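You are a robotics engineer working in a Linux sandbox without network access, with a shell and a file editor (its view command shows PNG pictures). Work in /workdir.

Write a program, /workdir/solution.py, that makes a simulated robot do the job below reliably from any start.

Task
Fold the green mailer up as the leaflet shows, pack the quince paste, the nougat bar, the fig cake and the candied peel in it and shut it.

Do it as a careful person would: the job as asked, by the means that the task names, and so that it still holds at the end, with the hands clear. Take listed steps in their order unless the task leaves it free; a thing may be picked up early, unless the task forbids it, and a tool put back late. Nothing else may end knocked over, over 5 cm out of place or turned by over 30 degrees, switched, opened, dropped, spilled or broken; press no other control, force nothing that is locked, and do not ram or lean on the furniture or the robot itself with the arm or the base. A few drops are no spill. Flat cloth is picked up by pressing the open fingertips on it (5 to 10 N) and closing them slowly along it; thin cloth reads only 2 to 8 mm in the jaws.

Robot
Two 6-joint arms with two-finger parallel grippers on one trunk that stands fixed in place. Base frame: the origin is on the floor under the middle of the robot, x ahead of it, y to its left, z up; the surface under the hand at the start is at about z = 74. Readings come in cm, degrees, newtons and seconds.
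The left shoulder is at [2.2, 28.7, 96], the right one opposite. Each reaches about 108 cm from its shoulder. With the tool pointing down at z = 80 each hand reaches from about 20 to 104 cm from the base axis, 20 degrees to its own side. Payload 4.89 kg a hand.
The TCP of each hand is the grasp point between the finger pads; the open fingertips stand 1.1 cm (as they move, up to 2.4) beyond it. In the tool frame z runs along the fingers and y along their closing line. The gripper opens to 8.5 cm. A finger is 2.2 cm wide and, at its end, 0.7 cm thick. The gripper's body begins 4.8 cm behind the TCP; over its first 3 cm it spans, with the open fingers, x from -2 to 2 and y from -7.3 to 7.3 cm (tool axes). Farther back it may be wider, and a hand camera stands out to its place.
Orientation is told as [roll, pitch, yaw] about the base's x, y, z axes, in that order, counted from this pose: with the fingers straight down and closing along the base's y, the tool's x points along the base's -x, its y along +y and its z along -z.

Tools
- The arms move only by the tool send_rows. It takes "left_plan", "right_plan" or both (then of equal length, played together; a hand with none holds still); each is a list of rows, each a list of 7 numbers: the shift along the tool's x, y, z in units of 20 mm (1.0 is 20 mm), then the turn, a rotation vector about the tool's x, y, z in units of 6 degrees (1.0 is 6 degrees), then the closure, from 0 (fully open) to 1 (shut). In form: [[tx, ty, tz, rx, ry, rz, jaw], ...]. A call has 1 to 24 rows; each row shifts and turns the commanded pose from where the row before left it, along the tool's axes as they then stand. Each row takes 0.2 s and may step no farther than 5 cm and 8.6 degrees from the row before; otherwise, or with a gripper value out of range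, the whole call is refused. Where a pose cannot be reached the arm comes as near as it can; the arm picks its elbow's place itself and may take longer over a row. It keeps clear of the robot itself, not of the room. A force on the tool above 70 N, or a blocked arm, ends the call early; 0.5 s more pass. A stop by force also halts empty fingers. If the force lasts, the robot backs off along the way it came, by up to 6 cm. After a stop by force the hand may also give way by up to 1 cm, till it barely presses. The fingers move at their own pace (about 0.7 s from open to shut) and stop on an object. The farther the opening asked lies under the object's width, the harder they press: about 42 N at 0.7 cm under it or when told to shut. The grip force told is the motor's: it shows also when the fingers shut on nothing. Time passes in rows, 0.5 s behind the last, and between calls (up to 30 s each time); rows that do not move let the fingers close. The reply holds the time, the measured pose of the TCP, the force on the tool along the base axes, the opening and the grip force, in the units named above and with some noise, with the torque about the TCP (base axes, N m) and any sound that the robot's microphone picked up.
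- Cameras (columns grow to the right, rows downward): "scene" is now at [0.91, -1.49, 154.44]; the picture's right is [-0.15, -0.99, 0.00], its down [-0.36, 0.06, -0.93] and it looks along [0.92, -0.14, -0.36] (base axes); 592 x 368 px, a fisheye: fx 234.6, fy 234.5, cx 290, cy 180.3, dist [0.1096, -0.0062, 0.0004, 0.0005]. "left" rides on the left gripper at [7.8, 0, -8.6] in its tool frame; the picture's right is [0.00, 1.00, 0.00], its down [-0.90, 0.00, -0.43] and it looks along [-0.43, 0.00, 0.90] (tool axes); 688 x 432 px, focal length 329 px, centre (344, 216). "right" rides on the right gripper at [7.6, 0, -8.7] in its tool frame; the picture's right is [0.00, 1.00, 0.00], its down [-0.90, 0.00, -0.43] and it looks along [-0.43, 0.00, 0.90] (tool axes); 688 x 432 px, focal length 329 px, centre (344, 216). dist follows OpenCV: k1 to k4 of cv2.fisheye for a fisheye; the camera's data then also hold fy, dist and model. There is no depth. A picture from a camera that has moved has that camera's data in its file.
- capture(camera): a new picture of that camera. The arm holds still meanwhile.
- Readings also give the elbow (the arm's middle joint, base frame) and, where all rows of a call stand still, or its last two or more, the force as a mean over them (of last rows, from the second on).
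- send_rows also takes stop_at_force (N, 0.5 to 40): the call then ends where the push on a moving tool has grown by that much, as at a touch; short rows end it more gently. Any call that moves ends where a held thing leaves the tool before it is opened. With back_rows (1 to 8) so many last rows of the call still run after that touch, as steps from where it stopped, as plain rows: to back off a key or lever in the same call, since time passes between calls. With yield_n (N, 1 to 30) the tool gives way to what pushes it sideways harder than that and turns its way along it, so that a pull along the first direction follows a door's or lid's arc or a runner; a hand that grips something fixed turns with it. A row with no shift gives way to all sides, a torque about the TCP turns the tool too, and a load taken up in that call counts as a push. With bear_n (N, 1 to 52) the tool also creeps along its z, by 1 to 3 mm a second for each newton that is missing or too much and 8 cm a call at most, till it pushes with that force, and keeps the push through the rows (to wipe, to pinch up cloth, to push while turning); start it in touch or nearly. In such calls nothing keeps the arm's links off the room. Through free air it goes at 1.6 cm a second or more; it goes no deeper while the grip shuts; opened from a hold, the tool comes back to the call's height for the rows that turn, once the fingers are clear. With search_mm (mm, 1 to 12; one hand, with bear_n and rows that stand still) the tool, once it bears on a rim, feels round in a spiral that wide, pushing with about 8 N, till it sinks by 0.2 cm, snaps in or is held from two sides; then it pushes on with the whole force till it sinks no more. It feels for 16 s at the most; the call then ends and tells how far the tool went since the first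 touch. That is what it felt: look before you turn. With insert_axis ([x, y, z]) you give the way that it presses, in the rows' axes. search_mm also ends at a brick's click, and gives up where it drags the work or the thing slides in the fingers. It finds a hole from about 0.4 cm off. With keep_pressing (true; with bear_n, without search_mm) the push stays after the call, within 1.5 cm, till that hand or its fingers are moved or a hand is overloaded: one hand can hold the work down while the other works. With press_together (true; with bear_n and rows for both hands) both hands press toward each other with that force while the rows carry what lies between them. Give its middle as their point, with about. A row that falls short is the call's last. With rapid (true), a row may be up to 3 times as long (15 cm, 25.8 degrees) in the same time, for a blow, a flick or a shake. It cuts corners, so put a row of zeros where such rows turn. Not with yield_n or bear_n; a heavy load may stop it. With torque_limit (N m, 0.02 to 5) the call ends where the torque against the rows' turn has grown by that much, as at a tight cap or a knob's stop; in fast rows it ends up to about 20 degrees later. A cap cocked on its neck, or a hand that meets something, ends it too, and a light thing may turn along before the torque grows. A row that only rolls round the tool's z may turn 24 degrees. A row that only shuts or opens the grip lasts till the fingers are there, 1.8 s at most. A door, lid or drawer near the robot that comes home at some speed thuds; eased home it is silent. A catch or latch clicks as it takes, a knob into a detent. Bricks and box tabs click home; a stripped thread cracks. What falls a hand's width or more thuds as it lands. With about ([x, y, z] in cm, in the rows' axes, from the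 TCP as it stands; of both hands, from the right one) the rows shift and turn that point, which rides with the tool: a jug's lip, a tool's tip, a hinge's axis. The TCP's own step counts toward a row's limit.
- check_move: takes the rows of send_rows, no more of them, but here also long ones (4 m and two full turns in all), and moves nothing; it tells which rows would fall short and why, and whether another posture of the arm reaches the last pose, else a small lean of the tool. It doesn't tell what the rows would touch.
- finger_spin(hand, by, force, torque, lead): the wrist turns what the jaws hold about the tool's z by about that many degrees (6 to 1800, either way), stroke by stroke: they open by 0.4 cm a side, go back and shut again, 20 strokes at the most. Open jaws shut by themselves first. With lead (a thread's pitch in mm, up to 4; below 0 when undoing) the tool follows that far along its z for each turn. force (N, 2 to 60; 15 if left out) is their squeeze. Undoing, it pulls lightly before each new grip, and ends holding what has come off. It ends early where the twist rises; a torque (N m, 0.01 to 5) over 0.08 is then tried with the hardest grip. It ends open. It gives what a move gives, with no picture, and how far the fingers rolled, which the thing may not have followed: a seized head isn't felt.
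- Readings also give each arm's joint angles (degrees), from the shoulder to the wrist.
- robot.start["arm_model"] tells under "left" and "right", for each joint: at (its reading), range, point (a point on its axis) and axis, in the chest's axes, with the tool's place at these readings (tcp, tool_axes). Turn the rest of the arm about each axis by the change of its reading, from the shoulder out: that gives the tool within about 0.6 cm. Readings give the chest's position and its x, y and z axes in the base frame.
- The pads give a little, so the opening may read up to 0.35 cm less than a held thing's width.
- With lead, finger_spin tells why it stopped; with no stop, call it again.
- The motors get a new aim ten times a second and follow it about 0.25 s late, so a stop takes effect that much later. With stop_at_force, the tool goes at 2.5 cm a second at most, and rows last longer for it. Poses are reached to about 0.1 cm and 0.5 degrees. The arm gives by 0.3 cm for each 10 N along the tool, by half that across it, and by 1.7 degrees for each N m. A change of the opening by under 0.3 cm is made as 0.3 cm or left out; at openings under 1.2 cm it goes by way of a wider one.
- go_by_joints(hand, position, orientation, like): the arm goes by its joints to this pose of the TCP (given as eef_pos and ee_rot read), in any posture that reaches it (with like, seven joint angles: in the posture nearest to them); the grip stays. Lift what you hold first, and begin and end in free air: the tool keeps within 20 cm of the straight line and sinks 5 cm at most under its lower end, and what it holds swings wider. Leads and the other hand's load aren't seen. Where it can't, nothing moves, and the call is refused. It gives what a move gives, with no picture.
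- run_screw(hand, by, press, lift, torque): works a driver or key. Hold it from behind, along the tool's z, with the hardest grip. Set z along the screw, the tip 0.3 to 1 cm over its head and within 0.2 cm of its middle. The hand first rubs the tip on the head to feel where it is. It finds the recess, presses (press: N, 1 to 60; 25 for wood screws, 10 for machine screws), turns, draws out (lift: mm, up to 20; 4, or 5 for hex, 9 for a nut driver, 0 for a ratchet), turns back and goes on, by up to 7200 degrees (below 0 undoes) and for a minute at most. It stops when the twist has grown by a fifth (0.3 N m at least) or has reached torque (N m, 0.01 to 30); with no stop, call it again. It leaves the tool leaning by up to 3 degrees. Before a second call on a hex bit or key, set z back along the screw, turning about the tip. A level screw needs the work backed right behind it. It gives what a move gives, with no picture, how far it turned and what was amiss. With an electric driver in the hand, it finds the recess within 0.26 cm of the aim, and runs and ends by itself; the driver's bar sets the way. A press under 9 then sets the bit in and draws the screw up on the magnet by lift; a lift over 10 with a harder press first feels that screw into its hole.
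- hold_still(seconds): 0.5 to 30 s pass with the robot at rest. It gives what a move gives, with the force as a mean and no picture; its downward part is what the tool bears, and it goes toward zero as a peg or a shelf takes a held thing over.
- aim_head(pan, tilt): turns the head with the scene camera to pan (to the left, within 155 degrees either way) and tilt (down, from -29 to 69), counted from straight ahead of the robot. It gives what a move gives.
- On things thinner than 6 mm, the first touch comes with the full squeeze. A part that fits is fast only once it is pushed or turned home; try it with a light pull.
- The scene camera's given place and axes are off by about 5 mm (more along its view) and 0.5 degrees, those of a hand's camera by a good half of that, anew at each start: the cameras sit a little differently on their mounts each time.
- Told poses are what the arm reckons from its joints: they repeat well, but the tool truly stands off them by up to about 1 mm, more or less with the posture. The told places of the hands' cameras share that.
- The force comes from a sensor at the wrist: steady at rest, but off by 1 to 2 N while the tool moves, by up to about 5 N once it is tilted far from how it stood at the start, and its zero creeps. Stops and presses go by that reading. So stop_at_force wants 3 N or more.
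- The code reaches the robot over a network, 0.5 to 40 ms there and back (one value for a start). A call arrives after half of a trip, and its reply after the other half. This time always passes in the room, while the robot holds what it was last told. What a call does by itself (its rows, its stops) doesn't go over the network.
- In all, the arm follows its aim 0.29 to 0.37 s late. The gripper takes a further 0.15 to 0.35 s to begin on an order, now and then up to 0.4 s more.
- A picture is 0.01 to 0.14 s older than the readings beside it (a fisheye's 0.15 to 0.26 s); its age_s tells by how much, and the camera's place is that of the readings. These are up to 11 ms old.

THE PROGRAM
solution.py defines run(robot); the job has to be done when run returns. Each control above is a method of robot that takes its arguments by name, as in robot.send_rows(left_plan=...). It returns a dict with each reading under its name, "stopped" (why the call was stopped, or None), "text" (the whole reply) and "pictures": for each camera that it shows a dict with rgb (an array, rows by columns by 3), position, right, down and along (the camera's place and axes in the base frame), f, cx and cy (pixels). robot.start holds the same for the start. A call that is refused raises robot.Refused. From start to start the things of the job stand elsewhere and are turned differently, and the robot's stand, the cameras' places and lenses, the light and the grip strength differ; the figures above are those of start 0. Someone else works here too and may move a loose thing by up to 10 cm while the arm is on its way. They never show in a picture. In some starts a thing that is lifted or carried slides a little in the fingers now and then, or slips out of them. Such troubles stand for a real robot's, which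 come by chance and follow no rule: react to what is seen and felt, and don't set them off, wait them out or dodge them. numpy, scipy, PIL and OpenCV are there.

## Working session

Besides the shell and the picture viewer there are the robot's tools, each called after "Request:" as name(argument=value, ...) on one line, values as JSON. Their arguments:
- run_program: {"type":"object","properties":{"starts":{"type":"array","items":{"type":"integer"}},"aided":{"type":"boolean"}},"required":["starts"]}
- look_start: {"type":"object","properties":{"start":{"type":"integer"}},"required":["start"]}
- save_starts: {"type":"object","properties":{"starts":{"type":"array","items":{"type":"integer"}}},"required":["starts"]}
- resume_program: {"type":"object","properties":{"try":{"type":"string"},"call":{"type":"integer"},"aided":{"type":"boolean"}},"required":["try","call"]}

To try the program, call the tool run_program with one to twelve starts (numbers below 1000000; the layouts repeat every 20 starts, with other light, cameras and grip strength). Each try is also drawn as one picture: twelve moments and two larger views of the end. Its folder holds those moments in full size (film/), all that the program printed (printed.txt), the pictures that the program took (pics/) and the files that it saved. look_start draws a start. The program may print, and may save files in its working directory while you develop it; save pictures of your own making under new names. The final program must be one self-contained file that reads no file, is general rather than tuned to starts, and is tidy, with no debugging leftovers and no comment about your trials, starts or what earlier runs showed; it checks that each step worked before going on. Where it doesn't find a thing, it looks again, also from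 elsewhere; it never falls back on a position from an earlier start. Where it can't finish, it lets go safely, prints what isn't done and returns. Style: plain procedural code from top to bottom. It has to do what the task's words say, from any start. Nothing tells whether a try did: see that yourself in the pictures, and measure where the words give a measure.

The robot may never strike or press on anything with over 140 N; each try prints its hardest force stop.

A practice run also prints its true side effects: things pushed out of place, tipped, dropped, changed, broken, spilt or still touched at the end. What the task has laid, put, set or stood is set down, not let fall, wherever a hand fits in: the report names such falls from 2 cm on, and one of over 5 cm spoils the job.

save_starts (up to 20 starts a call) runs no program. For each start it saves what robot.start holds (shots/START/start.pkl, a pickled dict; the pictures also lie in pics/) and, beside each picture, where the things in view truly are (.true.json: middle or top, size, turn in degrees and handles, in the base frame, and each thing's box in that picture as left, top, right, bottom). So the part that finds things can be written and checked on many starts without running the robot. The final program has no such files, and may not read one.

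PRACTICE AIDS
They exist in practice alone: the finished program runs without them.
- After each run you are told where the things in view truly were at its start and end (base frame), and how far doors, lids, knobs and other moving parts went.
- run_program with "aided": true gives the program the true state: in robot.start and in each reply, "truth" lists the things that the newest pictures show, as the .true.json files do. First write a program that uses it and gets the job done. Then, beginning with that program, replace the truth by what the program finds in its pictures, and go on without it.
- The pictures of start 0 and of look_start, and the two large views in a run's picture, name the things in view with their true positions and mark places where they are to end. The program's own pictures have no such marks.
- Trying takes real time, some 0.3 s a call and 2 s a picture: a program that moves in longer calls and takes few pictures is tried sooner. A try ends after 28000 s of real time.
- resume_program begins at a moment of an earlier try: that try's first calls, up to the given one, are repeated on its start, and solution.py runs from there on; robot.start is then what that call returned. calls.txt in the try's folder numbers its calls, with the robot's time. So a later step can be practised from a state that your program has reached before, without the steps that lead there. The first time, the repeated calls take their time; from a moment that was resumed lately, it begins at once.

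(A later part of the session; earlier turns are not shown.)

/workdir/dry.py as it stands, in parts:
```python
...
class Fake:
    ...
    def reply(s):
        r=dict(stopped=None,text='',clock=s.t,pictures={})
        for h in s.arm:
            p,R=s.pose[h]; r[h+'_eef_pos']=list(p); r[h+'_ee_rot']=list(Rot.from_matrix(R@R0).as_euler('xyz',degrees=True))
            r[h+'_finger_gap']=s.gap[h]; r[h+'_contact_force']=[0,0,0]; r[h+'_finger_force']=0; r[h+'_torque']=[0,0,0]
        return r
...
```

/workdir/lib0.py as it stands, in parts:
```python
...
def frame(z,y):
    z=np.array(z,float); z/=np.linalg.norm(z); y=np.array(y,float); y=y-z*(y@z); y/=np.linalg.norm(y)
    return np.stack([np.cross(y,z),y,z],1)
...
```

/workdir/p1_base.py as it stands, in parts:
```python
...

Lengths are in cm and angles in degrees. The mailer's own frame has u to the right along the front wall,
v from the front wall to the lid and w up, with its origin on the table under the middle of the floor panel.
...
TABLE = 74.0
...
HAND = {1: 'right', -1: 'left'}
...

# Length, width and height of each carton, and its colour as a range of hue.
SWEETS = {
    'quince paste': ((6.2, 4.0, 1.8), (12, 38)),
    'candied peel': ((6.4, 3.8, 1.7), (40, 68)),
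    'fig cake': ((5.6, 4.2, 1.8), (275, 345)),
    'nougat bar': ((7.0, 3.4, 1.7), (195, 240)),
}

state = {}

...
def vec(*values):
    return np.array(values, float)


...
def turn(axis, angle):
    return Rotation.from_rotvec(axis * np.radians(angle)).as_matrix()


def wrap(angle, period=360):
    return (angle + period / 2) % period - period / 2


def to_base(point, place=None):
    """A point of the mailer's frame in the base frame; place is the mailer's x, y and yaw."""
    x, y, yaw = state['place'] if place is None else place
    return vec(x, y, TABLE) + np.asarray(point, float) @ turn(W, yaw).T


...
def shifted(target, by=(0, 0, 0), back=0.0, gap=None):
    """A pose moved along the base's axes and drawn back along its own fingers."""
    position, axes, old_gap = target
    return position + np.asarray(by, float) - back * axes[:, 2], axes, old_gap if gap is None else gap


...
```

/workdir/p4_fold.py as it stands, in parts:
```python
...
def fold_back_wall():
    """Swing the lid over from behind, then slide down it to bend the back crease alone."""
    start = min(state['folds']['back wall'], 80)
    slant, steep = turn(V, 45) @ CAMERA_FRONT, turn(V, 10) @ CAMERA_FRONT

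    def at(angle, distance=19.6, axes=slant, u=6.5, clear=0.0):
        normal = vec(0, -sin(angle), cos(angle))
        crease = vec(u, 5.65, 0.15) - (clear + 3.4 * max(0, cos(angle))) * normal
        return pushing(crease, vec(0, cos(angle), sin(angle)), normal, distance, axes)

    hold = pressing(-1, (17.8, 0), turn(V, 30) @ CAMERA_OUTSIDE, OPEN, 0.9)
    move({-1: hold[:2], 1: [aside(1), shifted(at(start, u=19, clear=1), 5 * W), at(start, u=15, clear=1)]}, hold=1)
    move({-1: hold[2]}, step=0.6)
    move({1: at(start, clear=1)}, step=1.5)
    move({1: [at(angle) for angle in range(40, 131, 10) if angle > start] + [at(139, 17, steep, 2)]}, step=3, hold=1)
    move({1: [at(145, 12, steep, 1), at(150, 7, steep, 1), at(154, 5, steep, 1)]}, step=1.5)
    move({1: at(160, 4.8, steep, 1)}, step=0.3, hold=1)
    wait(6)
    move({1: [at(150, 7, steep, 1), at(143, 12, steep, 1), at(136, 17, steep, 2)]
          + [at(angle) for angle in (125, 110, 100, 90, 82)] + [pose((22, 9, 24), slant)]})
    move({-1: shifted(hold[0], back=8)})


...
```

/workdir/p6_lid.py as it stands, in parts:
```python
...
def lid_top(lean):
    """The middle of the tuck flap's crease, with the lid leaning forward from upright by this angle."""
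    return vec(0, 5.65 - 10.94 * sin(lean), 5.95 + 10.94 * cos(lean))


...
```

View /workdir/pics/a.png

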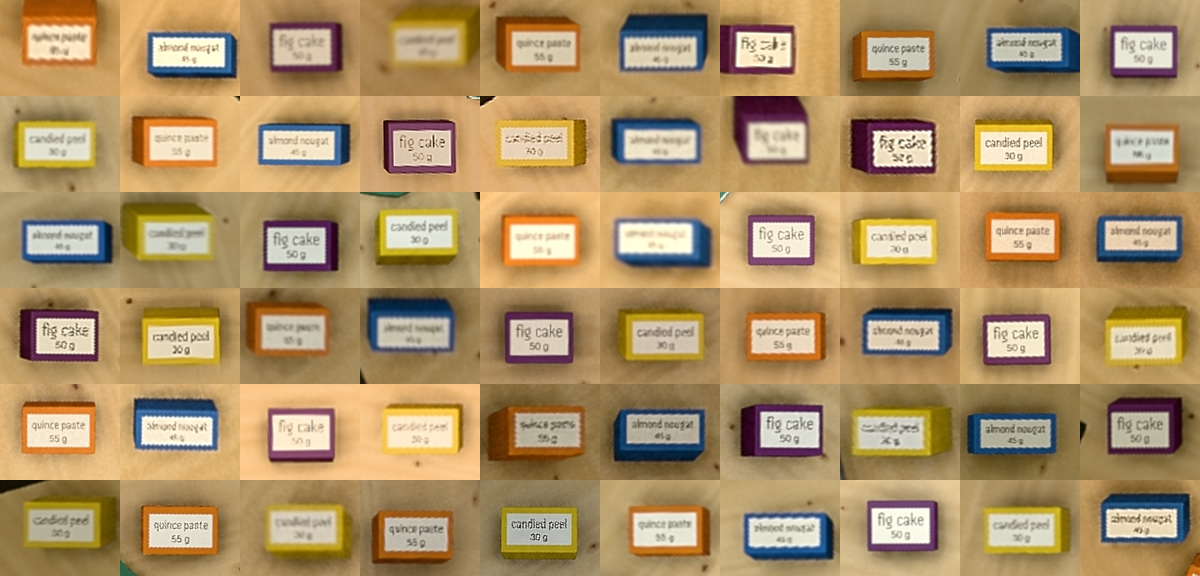

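```bash
cd /workdir && cat > p2_see.py <<'E'


# ---------------------------------------------------------------- seeing

# The right half of the blank. Each panel has its parent, the crease it turns about (a point and the axis)
# and its outline.
HALF_BLANK = {
    'floor': (None, (0, 0), U, [(9.83, -5.65), (9.83, 5.65)]),
    'front wall': ('floor', (0, -5.65), -U, [(9.5, -11.37), (9.5, -5.65)]),
    'back wall': ('floor', (0, 5.65), U, [(9.5, 5.65), (9.5, 11.45)]),
    'lid': ('back wall', (0, 11.45), U, [(8.7, 11.45), (8.7, 22.39)]),
    'tuck flap': ('lid', (0, 22.39), U, [(8.4, 22.39), (8.4, 25.6), (7.8, 27.0), (6.4, 27.6)]),
    '# front ear': ('front wall', (9.5, 0), -V, [(9.5, -5.9), (14.8, -5.9), (14.8, -9.65), (12.3, -11.05), (9.5, -11.2)]),
    '# back ear': ('back wall', (9.5, 0), -V, [(9.5, 5.9), (14.8, 5.9), (14.8, 9.65), (12.3, 11.05), (9.5, 11.2)]),
    '# outer wall': ('floor', (9.83, 0), -V, [(9.83, -5.9), (15.64, -5.9), (15.64, 5.9), (9.83, 5.9)]),
    '# wall top': ('# outer wall', (15.64, 0), -V, [(15.64, -5.3), (16.31, -5.3), (16.31, 5.3), (15.64, 5.3)]),
    '# inner wall': ('# wall top', (16.31, 0), -V, [(16.31, -5.3), (22, -5.3), (22, 5.3), (16.31, 5.3)]),
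    '# wing': ('lid', (8.7, 0), -V, [(8.7, 11.9), (10, 12.4), (11.3, 13.3), (12.5, 14.8), (13.7, 17), (13.7, 20.3), (8.7, 22.3)]),
}


def whole_blank():
    panels = {}
    for name, (parent, point, axis, outline) in HALF_BLANK.items():
        point, outline = vec(*point, 0.15), np.array([(*corner, 0.15) for corner in outline])
        if '#' not in name:
            panels[name] = parent, point, axis, np.vstack([outline, outline[::-1] * (-1, 1, 1)])
            continue
        for side, hand in HAND.items():
            mirror = vec(side, 1, 1)
            panels[name.replace('#', hand)] = parent.replace('#', hand), point * mirror, axis * side, outline * mirror
    return panels


PANELS = whole_blank()
FLAT = dict.fromkeys(PANELS, 0.0)


def folded_panels(place, folds):
    """The outline and the normal of each panel in the base frame."""
    frames, result = {None: (turn(W, place[2]), to_base((0, 0, 0), place))}, []
    for name, (parent, point, axis, outline) in PANELS.items():
        (axes, origin), bend = frames[parent], turn(axis, folds[name])
        axes, origin = frames[name] = axes @ bend, origin + axes @ (point - bend @ point)
        result.append((origin + outline @ axes.T, axes[:, 2]))
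    return result


def capture(side):
    """A picture of this hand's camera, with masks of its green parts and of what the open fingers leave free."""
    picture = dict(state['robot'].capture(camera=HAND[side])['pictures'][HAND[side]], side=side)
    picture['smooth'] = cv2.GaussianBlur(picture['rgb'].astype(np.float32), (0, 0), 0.8)
    red, green, blue = cv2.split(picture['smooth'])
    picture['green'] = ((green > 1.15 * red + 3) & (green > blue)).astype(np.float32)
    picture['free'] = np.ones_like(red)
    finger = np.array([(1.3, 0.8), (0.45, 0.8), (0.3, 0.28), (0.31, 0.08), (0.52, 0.08), (0.8, 0.33), (1.3, 0.52)])
    for sign in (1, -1):
        corners = finger * (sign, 1) * picture['f'] + (picture['cx'], picture['cy'])
        cv2.fillPoly(picture['free'], [corners.astype(np.int32)], 0)
    return picture


def camera_frame(picture, mount=None):
    """The camera's place and axes, corrected by how it sits on its mount (a shift and a turn in its own axes)."""
    mount = state['mount'][picture['side']] if mount is None else mount
    axes = np.array([picture['right'], picture['down'], picture['along']]).T
    return picture['position'] + axes @ mount[:3], axes @ turn(mount[3:], 1)


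def project(picture, points, mount=None):
    position, axes = camera_frame(picture, mount)
    local = (points - position) @ axes
    return picture['f'] * local[..., :2] / np.maximum(local[..., 2:], 1) + (picture['cx'], picture['cy'])


def on_plane(picture, pixels, height):
    position, axes = camera_frame(picture)
    local = (np.reshape(pixels, (-1, 2)) - (picture['cx'], picture['cy'])) / picture['f']
    rays = np.column_stack([local, np.ones(len(local))]) @ axes.T
    return position + rays * ((TABLE + height - position[2]) / np.minimum(rays[:, 2:], -0.01))


def from_above(picture, layer, xs, ys, height=0.0):
    """A layer of the picture as it falls on a level grid, with rows along x."""
    pixels = project(picture, np.stack(np.broadcast_arrays(xs[:, None], ys, TABLE + height), -1)).astype(np.float32)
    return cv2.remap(picture[layer], pixels, None, cv2.INTER_LINEAR)


def misfit(pictures, place, folds, blur, mounts=None):
    """Where the mailer, drawn in this place and with these folds, differs from the green in the pictures."""
    panels, parts = folded_panels(place, folds), []
    for picture in pictures:
        mount = mounts[picture['side']] if mounts else None
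        rows, columns = picture['green'].shape
        eye, size = camera_frame(picture, mount)[0], (columns // 4, rows // 4)
        drawn = np.zeros((2 * rows, 2 * columns), np.uint8)
        for outline, normal in panels:
            face = outline + 0.15 * normal * np.sign(normal @ (eye - outline[0]))
            cv2.fillPoly(drawn, [np.round((2 * project(picture, face, mount) + 0.5) * 16).astype(np.int32)], 255, shift=4)
        drawn = cv2.resize(drawn, (columns, rows), interpolation=cv2.INTER_AREA) / np.float32(255)
        difference = cv2.resize((drawn - picture['green']) * picture['free'], size, interpolation=cv2.INTER_AREA)
        parts.append(cv2.GaussianBlur(difference, (0, 0), blur).ravel())
    return np.concatenate(parts)


def settle(errors, values, nudges, stiffness, blurs=(3, 3, 1.5, 1.5, 0.7, 0.7, 0.7)):
    """Gauss-Newton from coarse to fine; stiffness ties each value to its first guess."""
    first, values, tie = np.array(values, float), np.array(values, float), np.diag(stiffness) ** 2
    for blur in blurs:
        error = errors(values, blur)
        slopes = np.array([(errors(values + nudge, blur) - errors(values - nudge, blur)) / (2 * nudge.sum())
                           for nudge in np.diag(nudges)])
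        values -= np.linalg.solve(slopes @ slopes.T + tie, slopes @ error + tie @ (values - first))
    return values


def agreement(pictures, place, folds):
    """How well the drawn mailer is covered by green, from 0 to 1."""
    missing = np.maximum(misfit(pictures, place, folds, 0.3), 0).sum()
    whole = misfit([dict(picture, green=0 * picture['green']) for picture in pictures], place, folds, 0.3).sum()
    return 1 - (missing + 100) / (whole + 100)


def find_blank(pictures):
    """The place of the flat blank: its outline is tried at every yaw on a view from above."""
    xs, ys = np.arange(0, 130.0), np.arange(-85, 85.0)
    green = sum(from_above(p, 'green', xs, ys) * from_above(p, 'free', xs, ys) for p in pictures)
    seen = sum(from_above(p, 'free', xs, ys) for p in pictures)
    votes = ((2 * green - seen) / np.maximum(seen, 1)).astype(np.float32)
    tries = []
    for yaw in range(-180, 180, 5):
        shape = np.zeros((61, 61), np.float32)
        for outline, _ in folded_panels((30, 30, yaw), FLAT):
            cv2.fillPoly(shape, [np.round(outline[:, 1::-1]).astype(np.int32)], 1)
        _, score, _, (column, line) = cv2.minMaxLoc(cv2.matchTemplate(votes, shape, cv2.TM_CCORR))
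        tries.append((score, xs[line + 30], ys[column + 30], yaw))
    place = settle(lambda place, blur: misfit(pictures, place, FLAT, blur), max(tries)[1:], (0.1, 0.1, 0.3), [0.01] * 3)
    return place if agreement(pictures, place, FLAT) > 0.9 else None


def find_sweets(pictures):
    """The x, y and yaw of each carton that shows its white label, from the picture that shows it largest."""
    found = {}
    for picture in pictures:
        red, green, blue = cv2.split(picture['smooth'])
        wood = (red > green) & (green > 1.1 * blue) & (green > 0.72 * red) & (red > 90)
        if not wood.any():
            continue
        white = (blue > 1.22 * np.median(blue[wood] / red[wood]) * np.maximum(red, green)) & (green > 0.8 * red)
        white &= (blue < 1.1 * red) & (blue > 0.9 * np.median(blue[wood]))
        for contour in cv2.findContours(white.astype(np.uint8), cv2.RETR_LIST, cv2.CHAIN_APPROX_NONE)[0]:
            hull = cv2.convexHull(contour)
            area = cv2.contourArea(hull)
            if area < 60:
                continue
            corners = on_plane(picture, hull, 1.75)[:, :2].astype(np.float32)
            (x, y), size, yaw = cv2.minAreaRect(corners)
            length, width, yaw = max(size), min(size), yaw + 90 * (size[1] > size[0])
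            if not (3.6 < length < 6.3 and 1.7 < width < 3.6 and cv2.contourArea(corners) > 0.8 * length * width):
                continue
            rim = [(a * (length / 2 + 0.35), b * (width / 2 + 0.35), 1.75) for t in np.linspace(-1, 1, 9)
                   for a, b in ((t, 1), (t, -1), (1, t), (-1, t))]
            pixels = project(picture, to_base(rim, (x, y, yaw))).astype(np.float32)[None]
            if cv2.remap(picture['free'], pixels, None, cv2.INTER_NEAREST).min() < 1:
                continue
            paper = np.percentile(picture['smooth'][contour[:, 0, 1], contour[:, 0, 0]], 75, axis=0)
            colours = cv2.remap(picture['smooth'], pixels, None, cv2.INTER_LINEAR)
            hue, saturation, _ = cv2.split(cv2.cvtColor(colours, cv2.COLOR_RGB2HSV))
            for name, (_, (low, high)) in SWEETS.items():
                if np.mean((low < hue) & (hue < high) & (saturation > 0.3)) > 0.7 and area > found.get(name, [0])[0]:
                    found[name] = area, vec(x, y, yaw)
    return {name: place for name, (_, place) in found.items()}
E
cat > v1.py <<'E'
exec(open('p1_base.py').read()); exec(open('p2_see.py').read())
import cam,json,time,pickle,sys
np.set_printoptions(precision=2,suppress=True,linewidth=200)
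class R:
    def capture(s,camera): return dict(pictures={camera:s.p[camera]})
state['robot']=rb=R(); state['mount']={s:np.zeros(6) for s in HAND}
def load(s):
    rb.p={h:cam.load(f'shots/{s}/pics/000_{h}.png') for h in HAND.values()}
    T={t['name']:t for h in('left','right','scene') for t in json.load(open(f'shots/{s}/pics/000_{h}.true.json'))['things']}
    return [capture(k) for k in HAND],T
E
cat > t.py <<'E'
exec(open('v1.py').read())
for s in range(20):
    P,T=load(s); t0=time.time(); b=find_blank(P); m=T['green mailer']; t1=time.time()
    o=f'{s} {t1-t0:.1f}s '+('none' if b is None else f"{b[:2]-m['centre'][:2]} {wrap(b[2]-m['yaw']):.1f} {agreement(P,b,FLAT):.3f}")
    f=find_sweets(P)
    for n in SWEETS: o+=f' {n[0]}'+(f"{f[n][:2]-T[n]['centre'][:2]}{wrap(f[n][2]-T[n]['yaw'],180):.0f}" if n in f else '-')
    print(o)
E
python3 t.py
```

```text
0 0.3s [-0.55 -0.26] -0.2 0.904 q[-0.39 -0.24]-1 c- f- n-
1 0.3s [-0.33 -0.11] -0.8 0.930 q[0.19 0.21]-0 c- f- n-
2 0.3s [ 0.08 -0.07] 0.1 0.948 q- c[-0.25  0.09]-0 f- n[-0.45 -0.3 ]0
3 0.3s [ 0.02 -0.02] 0.6 0.949 q- c- f- n-
4 0.3s [-0.29 -0.06] -0.1 0.963 q- c[-0.31 -0.55]-0 f- n-
5 0.3s [-0.11  0.33] -0.3 0.959 q[-0.23 -0.12]-1 c[-0.3   0.29]-1 f- n[-0.03 -0.18]0
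6 0.3s [ 0.05 -0.13] 0.2 0.961 q[0.18 0.09]0 c[-0.14 -0.08]0 f- n-
7 0.3s [0.31 0.41] -0.5 0.959 q[0.17 0.37]-1 c[0.4  0.01]2 f- n-
8 0.2s [-0.49  0.16] 0.8 0.963 q[-0.6  -0.24]-1 c- f- n-
9 0.2s [0.07 0.1 ] 0.8 0.952 q[-0.2  -0.01]0 c[0.3  0.49]1 f- n-
10 0.2s [-0.04 -0.07] -0.4 0.942 q[ 0.13 -0.18]-0 c[-0.07 -0.04]-0 f- n-
11 0.2s [ 0.3  -0.16] 0.3 0.972 q[ 0.71 -0.08]0 c[ 0.74 -0.15]0 f- n[0.31 0.07]-0
12 0.2s [-0.25  0.04] 0.2 0.944 q- c- f- n[-0.4  -0.19]0
13 0.2s [ 0.1  -0.13] -0.4 0.955 q[ 0.2  -0.03]-1 c[-0.19 -0.21]-0 f- n-
14 0.2s [-0.36 -0.08] 0.2 0.957 q[-0.37 -0.45]-0 c[-0.02  0.14]-0 f- n-
15 0.2s [-0.25 -0.07] 0.0 0.947 q[-0.31 -0.18]0 c[-0.14  0.11]0 f- n-
16 0.2s [ 0.11 -0.02] -0.4 0.944 q- c[ 0.05 -0.27]-1 f- n-
17 0.2s [ 0.04 -0.05] 0.1 0.956 q[-0.37  0.34]0 c[-0.11  0.04]-0 f- n-
18 0.2s [ 0.14 -0.31] 0.1 0.958 q[-0.02 -0.09]0 c- f- n[-0.1  -0.34]0
19 0.2s [-0.06 -0.38] 0.1 0.968 q[ 0.9  -0.45]0 c[-0.07 -0.06]0 f- n[ 0.16 -0.14]-0
```

```bash
cd /workdir && cat > t.py <<'E'
exec(open('v1.py').read())
from PIL import Image
tiles=[];res={}
for s in range(20):
    P,T=load(s)
    for p in P:
        red,green,blue=cv2.split(p['smooth'])
        wood = (red > green) & (green > 1.1 * blue) & (green > 0.72 * red) & (red > 90)
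        wc=np.median(p['smooth'][wood],0)
        for n in SWEETS:
            t=T[n]; c=project(p,vec(*t['centre'][:2],75.75)).astype(int)
            if not(40<c[0]<648 and 40<c[1]<392) or p['free'][c[1]-20:c[1]+20,c[0]-20:c[0]+20].min()<1: continue
            a=p['smooth'][c[1]-40:c[1]+40,c[0]-40:c[0]+40]/wc*vec(200,165,110)
            a=a.astype(np.float32)
            hsv=cv2.cvtColor(a,cv2.COLOR_RGB2HSV)
            res.setdefault(n,[]).append(hsv.reshape(-1,3))
import matplotlib; matplotlib.use('Agg'); import matplotlib.pyplot as plt
f,ax=plt.subplots(2,2,figsize=(14,9))
for a,(n,r) in zip(ax.ravel(),res.items()):
    r=np.vstack(r); a.hist2d(r[:,0],r[:,1],bins=(180,50),range=((0,360),(0,1)),norm=matplotlib.colors.LogNorm()); a.set_title(n)
plt.savefig('pics/a.png')
E
python3 t.py 2>&1 | tail -3
```

```text
    import matplotlib; matplotlib.use('Agg'); import matplotlib.pyplot as plt
    ^^^^^^^^^^^^^^^^^
ModuleNotFoundError: No module named 'matplotlib'
```

```bash
cd /workdir && sed -i '/^import matplotlib/,$d' t.py && cat >> t.py <<'E'
im=[]
for n,r in res.items():
    r=np.vstack(r); H=np.histogram2d(r[:,1],r[:,0],bins=(50,180),range=((0,1),(0,360)))[0]
    a=cv2.applyColorMap((np.log1p(H)/np.log1p(H.max())*255).astype(np.uint8),cv2.COLORMAP_JET)[::-1]
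    a=cv2.resize(a,(1080,200),interpolation=0)
    for k in range(0,360,30): cv2.putText(a,str(k),(k*3,10),0,.4,(255,255,255)); a[:15,k*3]=255
    cv2.putText(a,n,(400,60),0,.6,(255,255,255)); a[-1]=255; im.append(a)
cv2.imwrite('pics/a.png',np.vstack(im))
E
python3 t.py
```

```text
(no output)
```

View /workdir/pics/a.png

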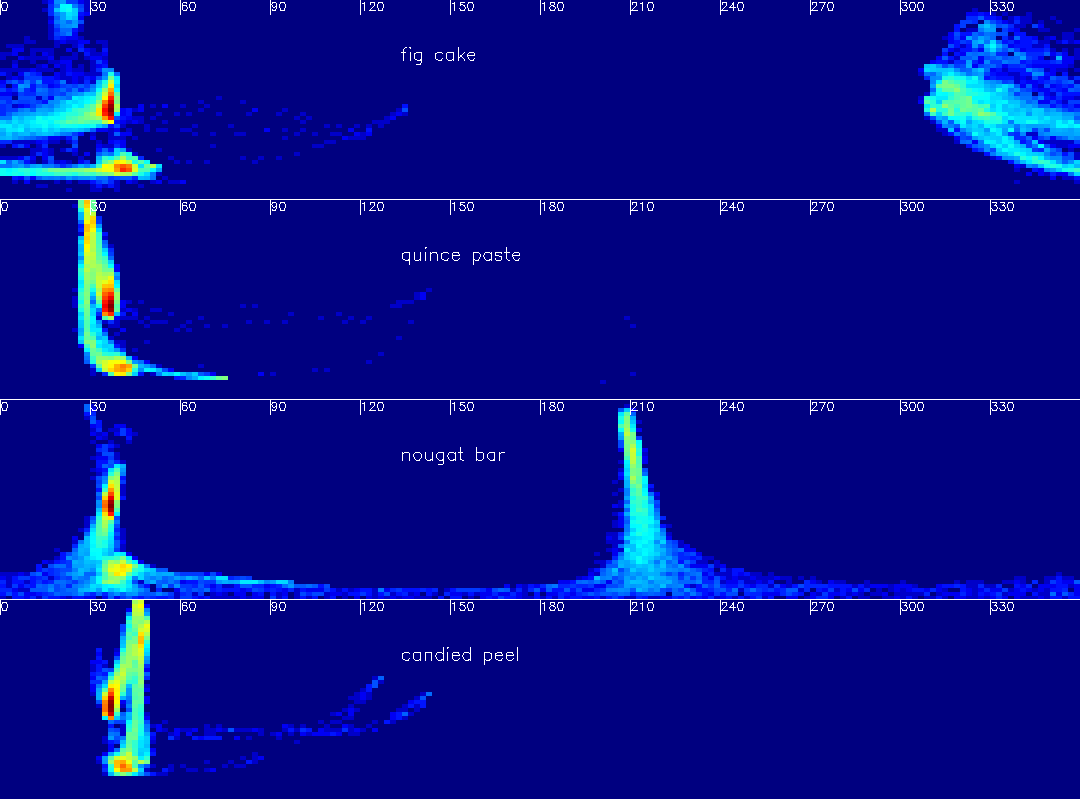

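```bash
cd /workdir && python3 - <<'E'
s=open('p2_see.py').read()
i=s.index('def find_sweets')
s=s[:i]+'''def find_sweets(pictures):
    """The x, y and yaw of each carton: a white label with the carton's colour round it. The nearest view counts."""
    found = {}
    for picture in pictures:
        red, green, blue = cv2.split(picture['smooth'])
        wood = (red > green) & (green > 1.22 * blue) & (green > 0.72 * red) & (red > 80)
        if not wood.any():
            continue
        balanced = picture['smooth'] * (WOOD / np.median(picture['smooth'][wood], axis=0)).astype(np.float32)
        hue, saturation, value = cv2.split(cv2.cvtColor(balanced, cv2.COLOR_RGB2HSV))
        white = (saturation < 0.32) & (balanced[..., 1] > 140) & (balanced[..., 0] > 160)
        for contour in cv2.findContours(white.astype(np.uint8), cv2.RETR_LIST, cv2.CHAIN_APPROX_SIMPLE)[0]:
            hull = cv2.convexHull(contour)
            area = cv2.contourArea(hull)
            corners = on_plane(picture, hull, 1.75)[:, :2].astype(np.float32)
            (x, y), size, yaw = cv2.minAreaRect(corners)
            length, width, yaw = max(size), min(size), yaw + 90 * (size[1] > size[0])
            if not (area > 60 and 3.4 < length < 6.5 and 1.5 < width < 3.8
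                    and cv2.contourArea(corners) > 0.75 * length * width):
                continue
            rim = [(a * (length / 2 + out), b * (width / 2 + out), 1.75) for out in (0.3, 0.5, 0.7, 0.9)
                   for t in np.linspace(-1, 1, 9) for a, b in ((t, 1), (t, -1), (1, t), (-1, t))]
            pixels = project(picture, to_base(rim, (x, y, yaw))).astype(np.float32)[None]
            free, rim_hue, rim_saturation = (cv2.remap(layer, pixels, None, cv2.INTER_NEAREST)
                                             for layer in (picture['free'], hue, saturation))
            for name, (_, (low, high), least) in SWEETS.items():
                share = np.mean((low < rim_hue) & (rim_hue < high) & (rim_saturation > least))
                if free.min() > 0 and share > 0.15 and area > found.get(name, [0])[0]:
                    found[name] = area, vec(x, y, yaw)
    return {name: place for name, (_, place) in found.items()}
'''
open('p2_see.py','w').write(s)
s=open('p1_base.py').read()
a=s.index('# Length, width'); b=s.index('state = {}')
s=s[:a]+'''# Length, width and height of each carton, and its range of hue and least saturation where the table looks like WOOD.
SWEETS = {
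    'quince paste': ((6.2, 4.0, 1.8), (23, 35), 0.65),
    'candied peel': ((6.4, 3.8, 1.7), (41, 55), 0.65),
    'fig cake': ((5.6, 4.2, 1.8), (295, 350), 0.3),
    'nougat bar': ((7.0, 3.4, 1.7), (195, 230), 0.3),
}
WOOD = np.array([200, 165, 110])

'''+s[b:]
open('p1_base.py','w').write(s)
E
cat > t.py <<'E'
exec(open('v1.py').read())
for s in range(20):
    P,T=load(s); o=f'{s}'
    for p in P:
      f=find_sweets([p]); o+=' |'
      for n in SWEETS:
        t=T[n]; c=project(p,vec(*t['centre'][:2],75.75)).astype(int)
        vis=(30<c[0]<658 and 30<c[1]<402) and p['free'][c[1]-25:c[1]+25,c[0]-25:c[0]+25].min()>0
        if n in f: o+=f" {n[0]}{f[n][:2]-T[n]['centre'][:2]}{wrap(f[n][2]-T[n]['yaw'],180):.0f}"
        elif vis: o+=f' {n[0]}MISS'
    print(o)
E
python3 t.py
```

```text
0 | c[-0.65  0.21]1 f[-0.13 -0.07]0 | q[-0.39 -0.24]-0 n[-0.8 -0.1]-1
1 | f[-1.33 -0.21]-2 | qMISS n[0.26 0.12]0
2 | c[-0.26  0.1 ]-1 f[-0.27  0.05]-0 | n[-0.46 -0.3 ]0
3 | f[ 0.14 -0.31]0 | n[0.04 0.12]-1
4 | c[-0.32 -0.55]-0 f[ 0.32 -0.28]0 | n[-0.03 -0.03]-0
5 | f[0.18 0.53]-0 | q[-0.23 -0.11]-1 c[-0.28  0.32]0 n[-0.03 -0.2 ]-0
6 | c[-0.14 -0.07]0 f[ 0.07 -0.06]-0 | q[0.18 0.09]0 n[0.42 0.03]-0
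7 | c[0.4  0.01]2 | q[0.18 0.39]-1 n[0.18 0.34]-0
8 | f[-0.09  0.1 ]-1 | q[-0.6  -0.24]-0 nMISS
9 | c[0.3  0.48]1 f[0.34 0.28]1 | q[-0.19 -0.01]0 n[-0.27 -0.04]-0
10 | c[-0.07 -0.04]0 f[ 0.02 -0.02]1 | q[ 0.14 -0.17]-0 n[-0.27 -0.2 ]-1
11 | c[ 0.74 -0.17]-0 | q[ 0.71 -0.08]0 n[0.31 0.07]-0
12 | | n[-0.4  -0.19]0
13 | c[-0.18 -0.2 ]-0 | q[ 0.2  -0.03]-0
14 | c[-0.02  0.14]-0 fMISS | q[-0.37 -0.45]-0
15 | c[-0.14  0.1 ]-0 f[-0.21 -0.05]0 | q[-0.3  -0.18]1
16 | c[ 0.05 -0.27]-1 f[ 0.15 -0.04]-0 | n[-0.36 -0.32]-0
17 | c[-0.11  0.05]0 f[-0.23 -0.04]-0 | q[-0.37  0.35]0 n[-0.49  0.47]0
18 | f[ 0.11 -0.4 ]-0 | q[-0.01 -0.09]0 n[-0.1  -0.35]0
19 | c[-0.07 -0.06]0 f[-0.06 -0.09]-0 | q[ 0.9  -0.48]0
```

```bash
cd /workdir && cat > t.py <<'E'
exec(open('v1.py').read())
from PIL import Image
im=[]
for s,k,n in((1,1,'quince paste'),(8,1,'nougat bar'),(14,0,'fig cake'),(1,0,'fig cake')):
    P,T=load(s); p=P[k]; c=project(p,vec(*T[n]['centre'][:2],75.75)).astype(int)
    a=(p['rgb']*(.6+.4*p['free'][...,None])).astype(np.uint8); a=np.pad(a,((50,50),(50,50),(0,0)))
    im.append(cv2.resize(a[c[1]:c[1]+100,c[0]:c[0]+100],(300,300),interpolation=0)); print(c)
Image.fromarray(np.hstack(im)).save('pics/a.png')
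E
python3 t.py
```

```text
[408 286]
[271 309]
[310  41]
[338 389]
```

View /workdir/pics/a.png

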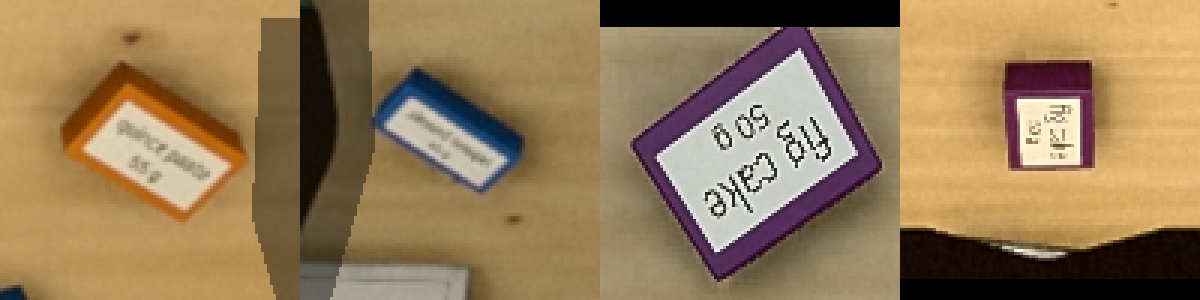

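```bash
cd /workdir && python3 - <<'E'
s=open('p2_see.py').read()
s=s.replace("finger = np.array([(1.3, 0.8), (0.45, 0.8), (0.3, 0.28), (0.31, 0.08), (0.52, 0.08), (0.8, 0.33), (1.3, 0.52)])",
"finger = np.array([(1.3, 0.8), (0, 0.8), (0, 0.57), (0.4, 0.57), (0.3, 0.28), (0.31, 0.08), (0.52, 0.08),\n                       (0.8, 0.33), (1.3, 0.52)])")
open('p2_see.py','w').write(s)
E
cat > t.py <<'E'
exec(open('v1.py').read())
from PIL import Image
us=np.arange(-24,24,.04); vs=np.arange(29,-13,-.04)
acc=0;wt=0;col=0
for s in range(20):
    P,T=load(s); m=T['green mailer']; b=vec(*m['centre'][:2],m['yaw'])
    for p in P:
        whole=misfit([dict(p,green=0*p['green'])],b,FLAT,.3).sum()
        if whole<3000: continue
        mt=settle(lambda m,bl: misfit([p],b,FLAT,bl,{p['side']:m}),np.zeros(6),[.1]*3+[.2]*3,[.3]*6)
        G=to_base(np.stack(np.broadcast_arrays(us[None],vs[:,None],.3),-1),b)
        px=project(p,G,mt).astype(np.float32)
        w=cv2.remap(p['free'],px,None,cv2.INTER_NEAREST)*(30/np.linalg.norm(G-p['position'],axis=2))**6
        acc=acc+w*cv2.remap(p['green'],px,None,cv2.INTER_LINEAR); wt=wt+w; col=col+w[...,None]*cv2.remap(p['rgb'],px,None,cv2.INTER_LINEAR)
        print(s,p['side'],mt)
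acc=acc+acc[:,::-1]; col=col+col[:,::-1]; wt=wt+wt[:,::-1]
g=acc/wt; im=np.clip(col/wt[...,None]*1.2,0,255).astype(np.uint8)
for o,_ in folded_panels((0,0,0),FLAT):
    cv2.polylines(im,[np.round(np.c_[(o[:,0]+24)/.04,(29-o[:,1])/.04]).astype(np.int32)],True,(255,0,0),1)
c=max(cv2.findContours((g>.5).astype(np.uint8),cv2.RETR_EXTERNAL,cv2.CHAIN_APPROX_NONE)[0],key=len)
c=cv2.approxPolyDP(c,2,True)[:,0]; q=np.c_[us[c[:,0]],vs[c[:,1]]]; print(q[q[:,0]>=0].round(2).tolist())
Image.fromarray(im[:,560:]).save('pics/a.png')
E
python3 t.py
```

```text
2 -1 [ 0.28  0.13 -1.05 -0.11  0.12  0.01]
4 1 [ 0.24 -0.01  0.32 -0.39 -0.17  0.22]
4 -1 [ 0.47  0.03 -0.42 -0.19 -0.29 -0.42]
5 1 [-0.11  0.37 -0.05  0.13 -0.59 -0.32]
5 -1 [ 0.02  0.14 -1.09 -0.11  0.51 -0.25]
6 1 [-0.17  0.26 -0.79  0.11 -0.1   0.21]
6 -1 [ 0.42 -0.3   0.1  -0.51 -0.31  0.18]
7 -1 [-0.28 -0.33 -0.72 -0.08  0.26 -0.59]
8 1 [-0.5  -0.27  0.42  0.04  0.06  0.7 ]
8 -1 [ 0.22  0.84 -0.21 -0.05  0.08  0.29]
9 1 [-0.44  0.18 -0.68  0.61 -0.26  0.53]
9 -1 [ 0.29  0.23 -0.67 -0.35  0.02  0.28]
10 -1 [ 0.15 -0.57 -0.86 -0.83  0.44 -0.86]
11 1 [-0.33 -0.8   0.21 -0.31  0.76  0.49]
11 -1 [-0.18 -0.84  0.09 -0.98  0.53  0.12]
12 -1 [ 0.49  0.45 -0.4  -0.31 -0.42  0.26]
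13 -1 [ 0.1  -0.42 -0.48 -0.31  0.16 -0.17]
14 1 [ 0.08 -0.12 -0.6  -0.55 -0.65 -0.38]
17 1 [-0.2   0.29 -1.13 -0.29  0.04 -0.43]
17 -1 [-0.25 -0.17 -0.64 -0.5   0.27 -0.13]
18 1 [ 0.32  0.01 -0.86 -0.11 -0.2  -0.18]
18 -1 [ 0.1  -0.02 -0.54 -0.19  0.33 -0.22]
19 1 [-0.53  0.13  0.19 -0.11  0.51  0.33]
19 -1 [-0.    0.1  -0.02  0.08  0.6   0.5 ]
[[0.6, -10.56], [0.96, -10.96], [1.08, -11.32], [1.32, -11.44], [8.32, -11.48], [9.36, -11.44], [10.0, -11.2], [12.2, -11.08], [14.36, -9.92], [14.76, -9.52], [14.76, -6.52], [14.32, -6.0], [14.4, -5.88], [15.6, -5.76], [15.84, -5.44], [16.28, -5.32], [21.88, -5.04], [22.0, -4.76], [21.96, -4.32], [22.12, -3.96], [22.12, -2.0], [22.0, -1.76], [21.96, 1.24], [22.12, 2.04], [22.12, 3.92], [21.96, 4.96], [21.48, 5.16], [16.2, 5.36], [15.92, 5.44], [15.6, 5.8], [14.6, 5.88], [14.44, 6.04], [14.76, 6.68], [14.76, 9.48], [14.64, 9.8], [12.44, 11.08], [9.88, 11.32], [9.0, 11.76], [9.12, 11.96], [10.08, 12.32], [11.0, 12.96], [12.12, 14.16], [13.16, 15.72], [13.6, 16.56], [13.64, 20.04], [13.08, 20.44], [9.4, 21.68], [8.88, 22.0], [8.76, 22.52], [8.48, 22.64], [8.28, 22.96], [8.28, 25.68], [8.12, 26.36], [7.52, 27.2], [6.92, 27.56], [6.28, 27.72]]
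```

View /workdir/pics/a.png

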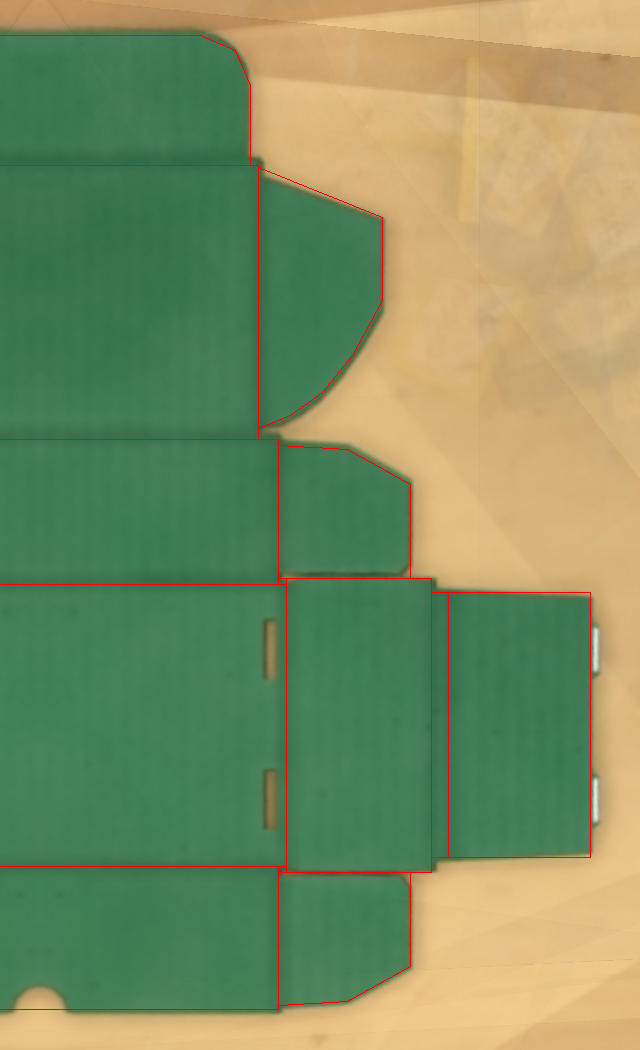

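```bash
cd /workdir && python3 - <<'E'
s=open('p2_see.py').read()
a=s.index('HALF_BLANK = {'); b=s.index('def whole_blank')
s=s[:a]+'''HALF_BLANK = {
    'floor': (None, (0, 0), U, [(9.83, -5.65), (9.83, 5.65)]),
    'front wall': ('floor', (0, -5.65), -U, [(9.5, -11.32), (9.5, -5.65)]),
    'back wall': ('floor', (0, 5.65), U, [(9.5, 5.65), (9.5, 11.45)]),
    'lid': ('back wall', (0, 11.45), U, [(8.7, 11.45), (8.7, 22.39)]),
    'tuck flap': ('lid', (0, 22.39), U, [(8.17, 22.39), (8.17, 25.7), (7.45, 26.9), (6.3, 27.4)]),
    '# front ear': ('front wall', (9.5, 0), -V,
                    [(9.5, -5.85), (14.57, -5.85), (14.57, -9.6), (12.1, -10.95), (9.5, -11.1)]),
    '# back ear': ('back wall', (9.5, 0), -V, [(9.5, 5.85), (14.57, 5.85), (14.57, 9.6), (12.1, 10.95), (9.5, 11.1)]),
    '# outer wall': ('floor', (9.83, 0), -V, [(9.83, -5.7), (15.64, -5.7), (15.64, 5.7), (9.83, 5.7)]),
    '# wall top': ('# outer wall', (15.64, 0), -V, [(15.64, -5.3), (16.31, -5.3), (16.31, 5.3), (15.64, 5.3)]),
    '# inner wall': ('# wall top', (16.31, 0), -V, [(16.31, -5.25), (21.72, -5.0), (21.72, 5.0), (16.31, 5.25)]),
    '# wing': ('lid', (8.7, 0), -V,
               [(8.7, 11.75), (10, 12.2), (11.3, 13.25), (12.5, 14.75), (13.45, 16.5), (13.45, 20.05), (8.7, 21.7)]),
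}


'''+s[b:]
open('p2_see.py','w').write(s)
E
sed -i "s/print(s,p\['side'\],mt)/MT.append(mt)/; s/^acc=0;/MT=[];acc=0;/" t.py; echo "print(np.mean(MT,0),np.std(MT,0))" >> t.py; python3 t.py | tail -1
```

```text
[ 0.   -0.03  0.02 -0.17  0.09  0.01] [0.27 0.29 0.38 0.27 0.35 0.33]
```

```bash
cd /workdir && wc -l p*.py && sed -n 1,40p runs/040_start2/calls.txt | cut -c1-160 | head -8 && cat runs/040_start2/printed.txt | head
```

```text
  181 p1_base.py
  173 p2_see.py
  198 p4_fold.py
   93 p6_lid.py
  645 total
1 2.7 s send_rows
2 4.4 s send_rows
3 7.0 s send_rows
4 8.2 s send_rows
5 8.3 s capture
6 12.0 s send_rows
7 14.3 s send_rows
8 16.0 s send_rows
```

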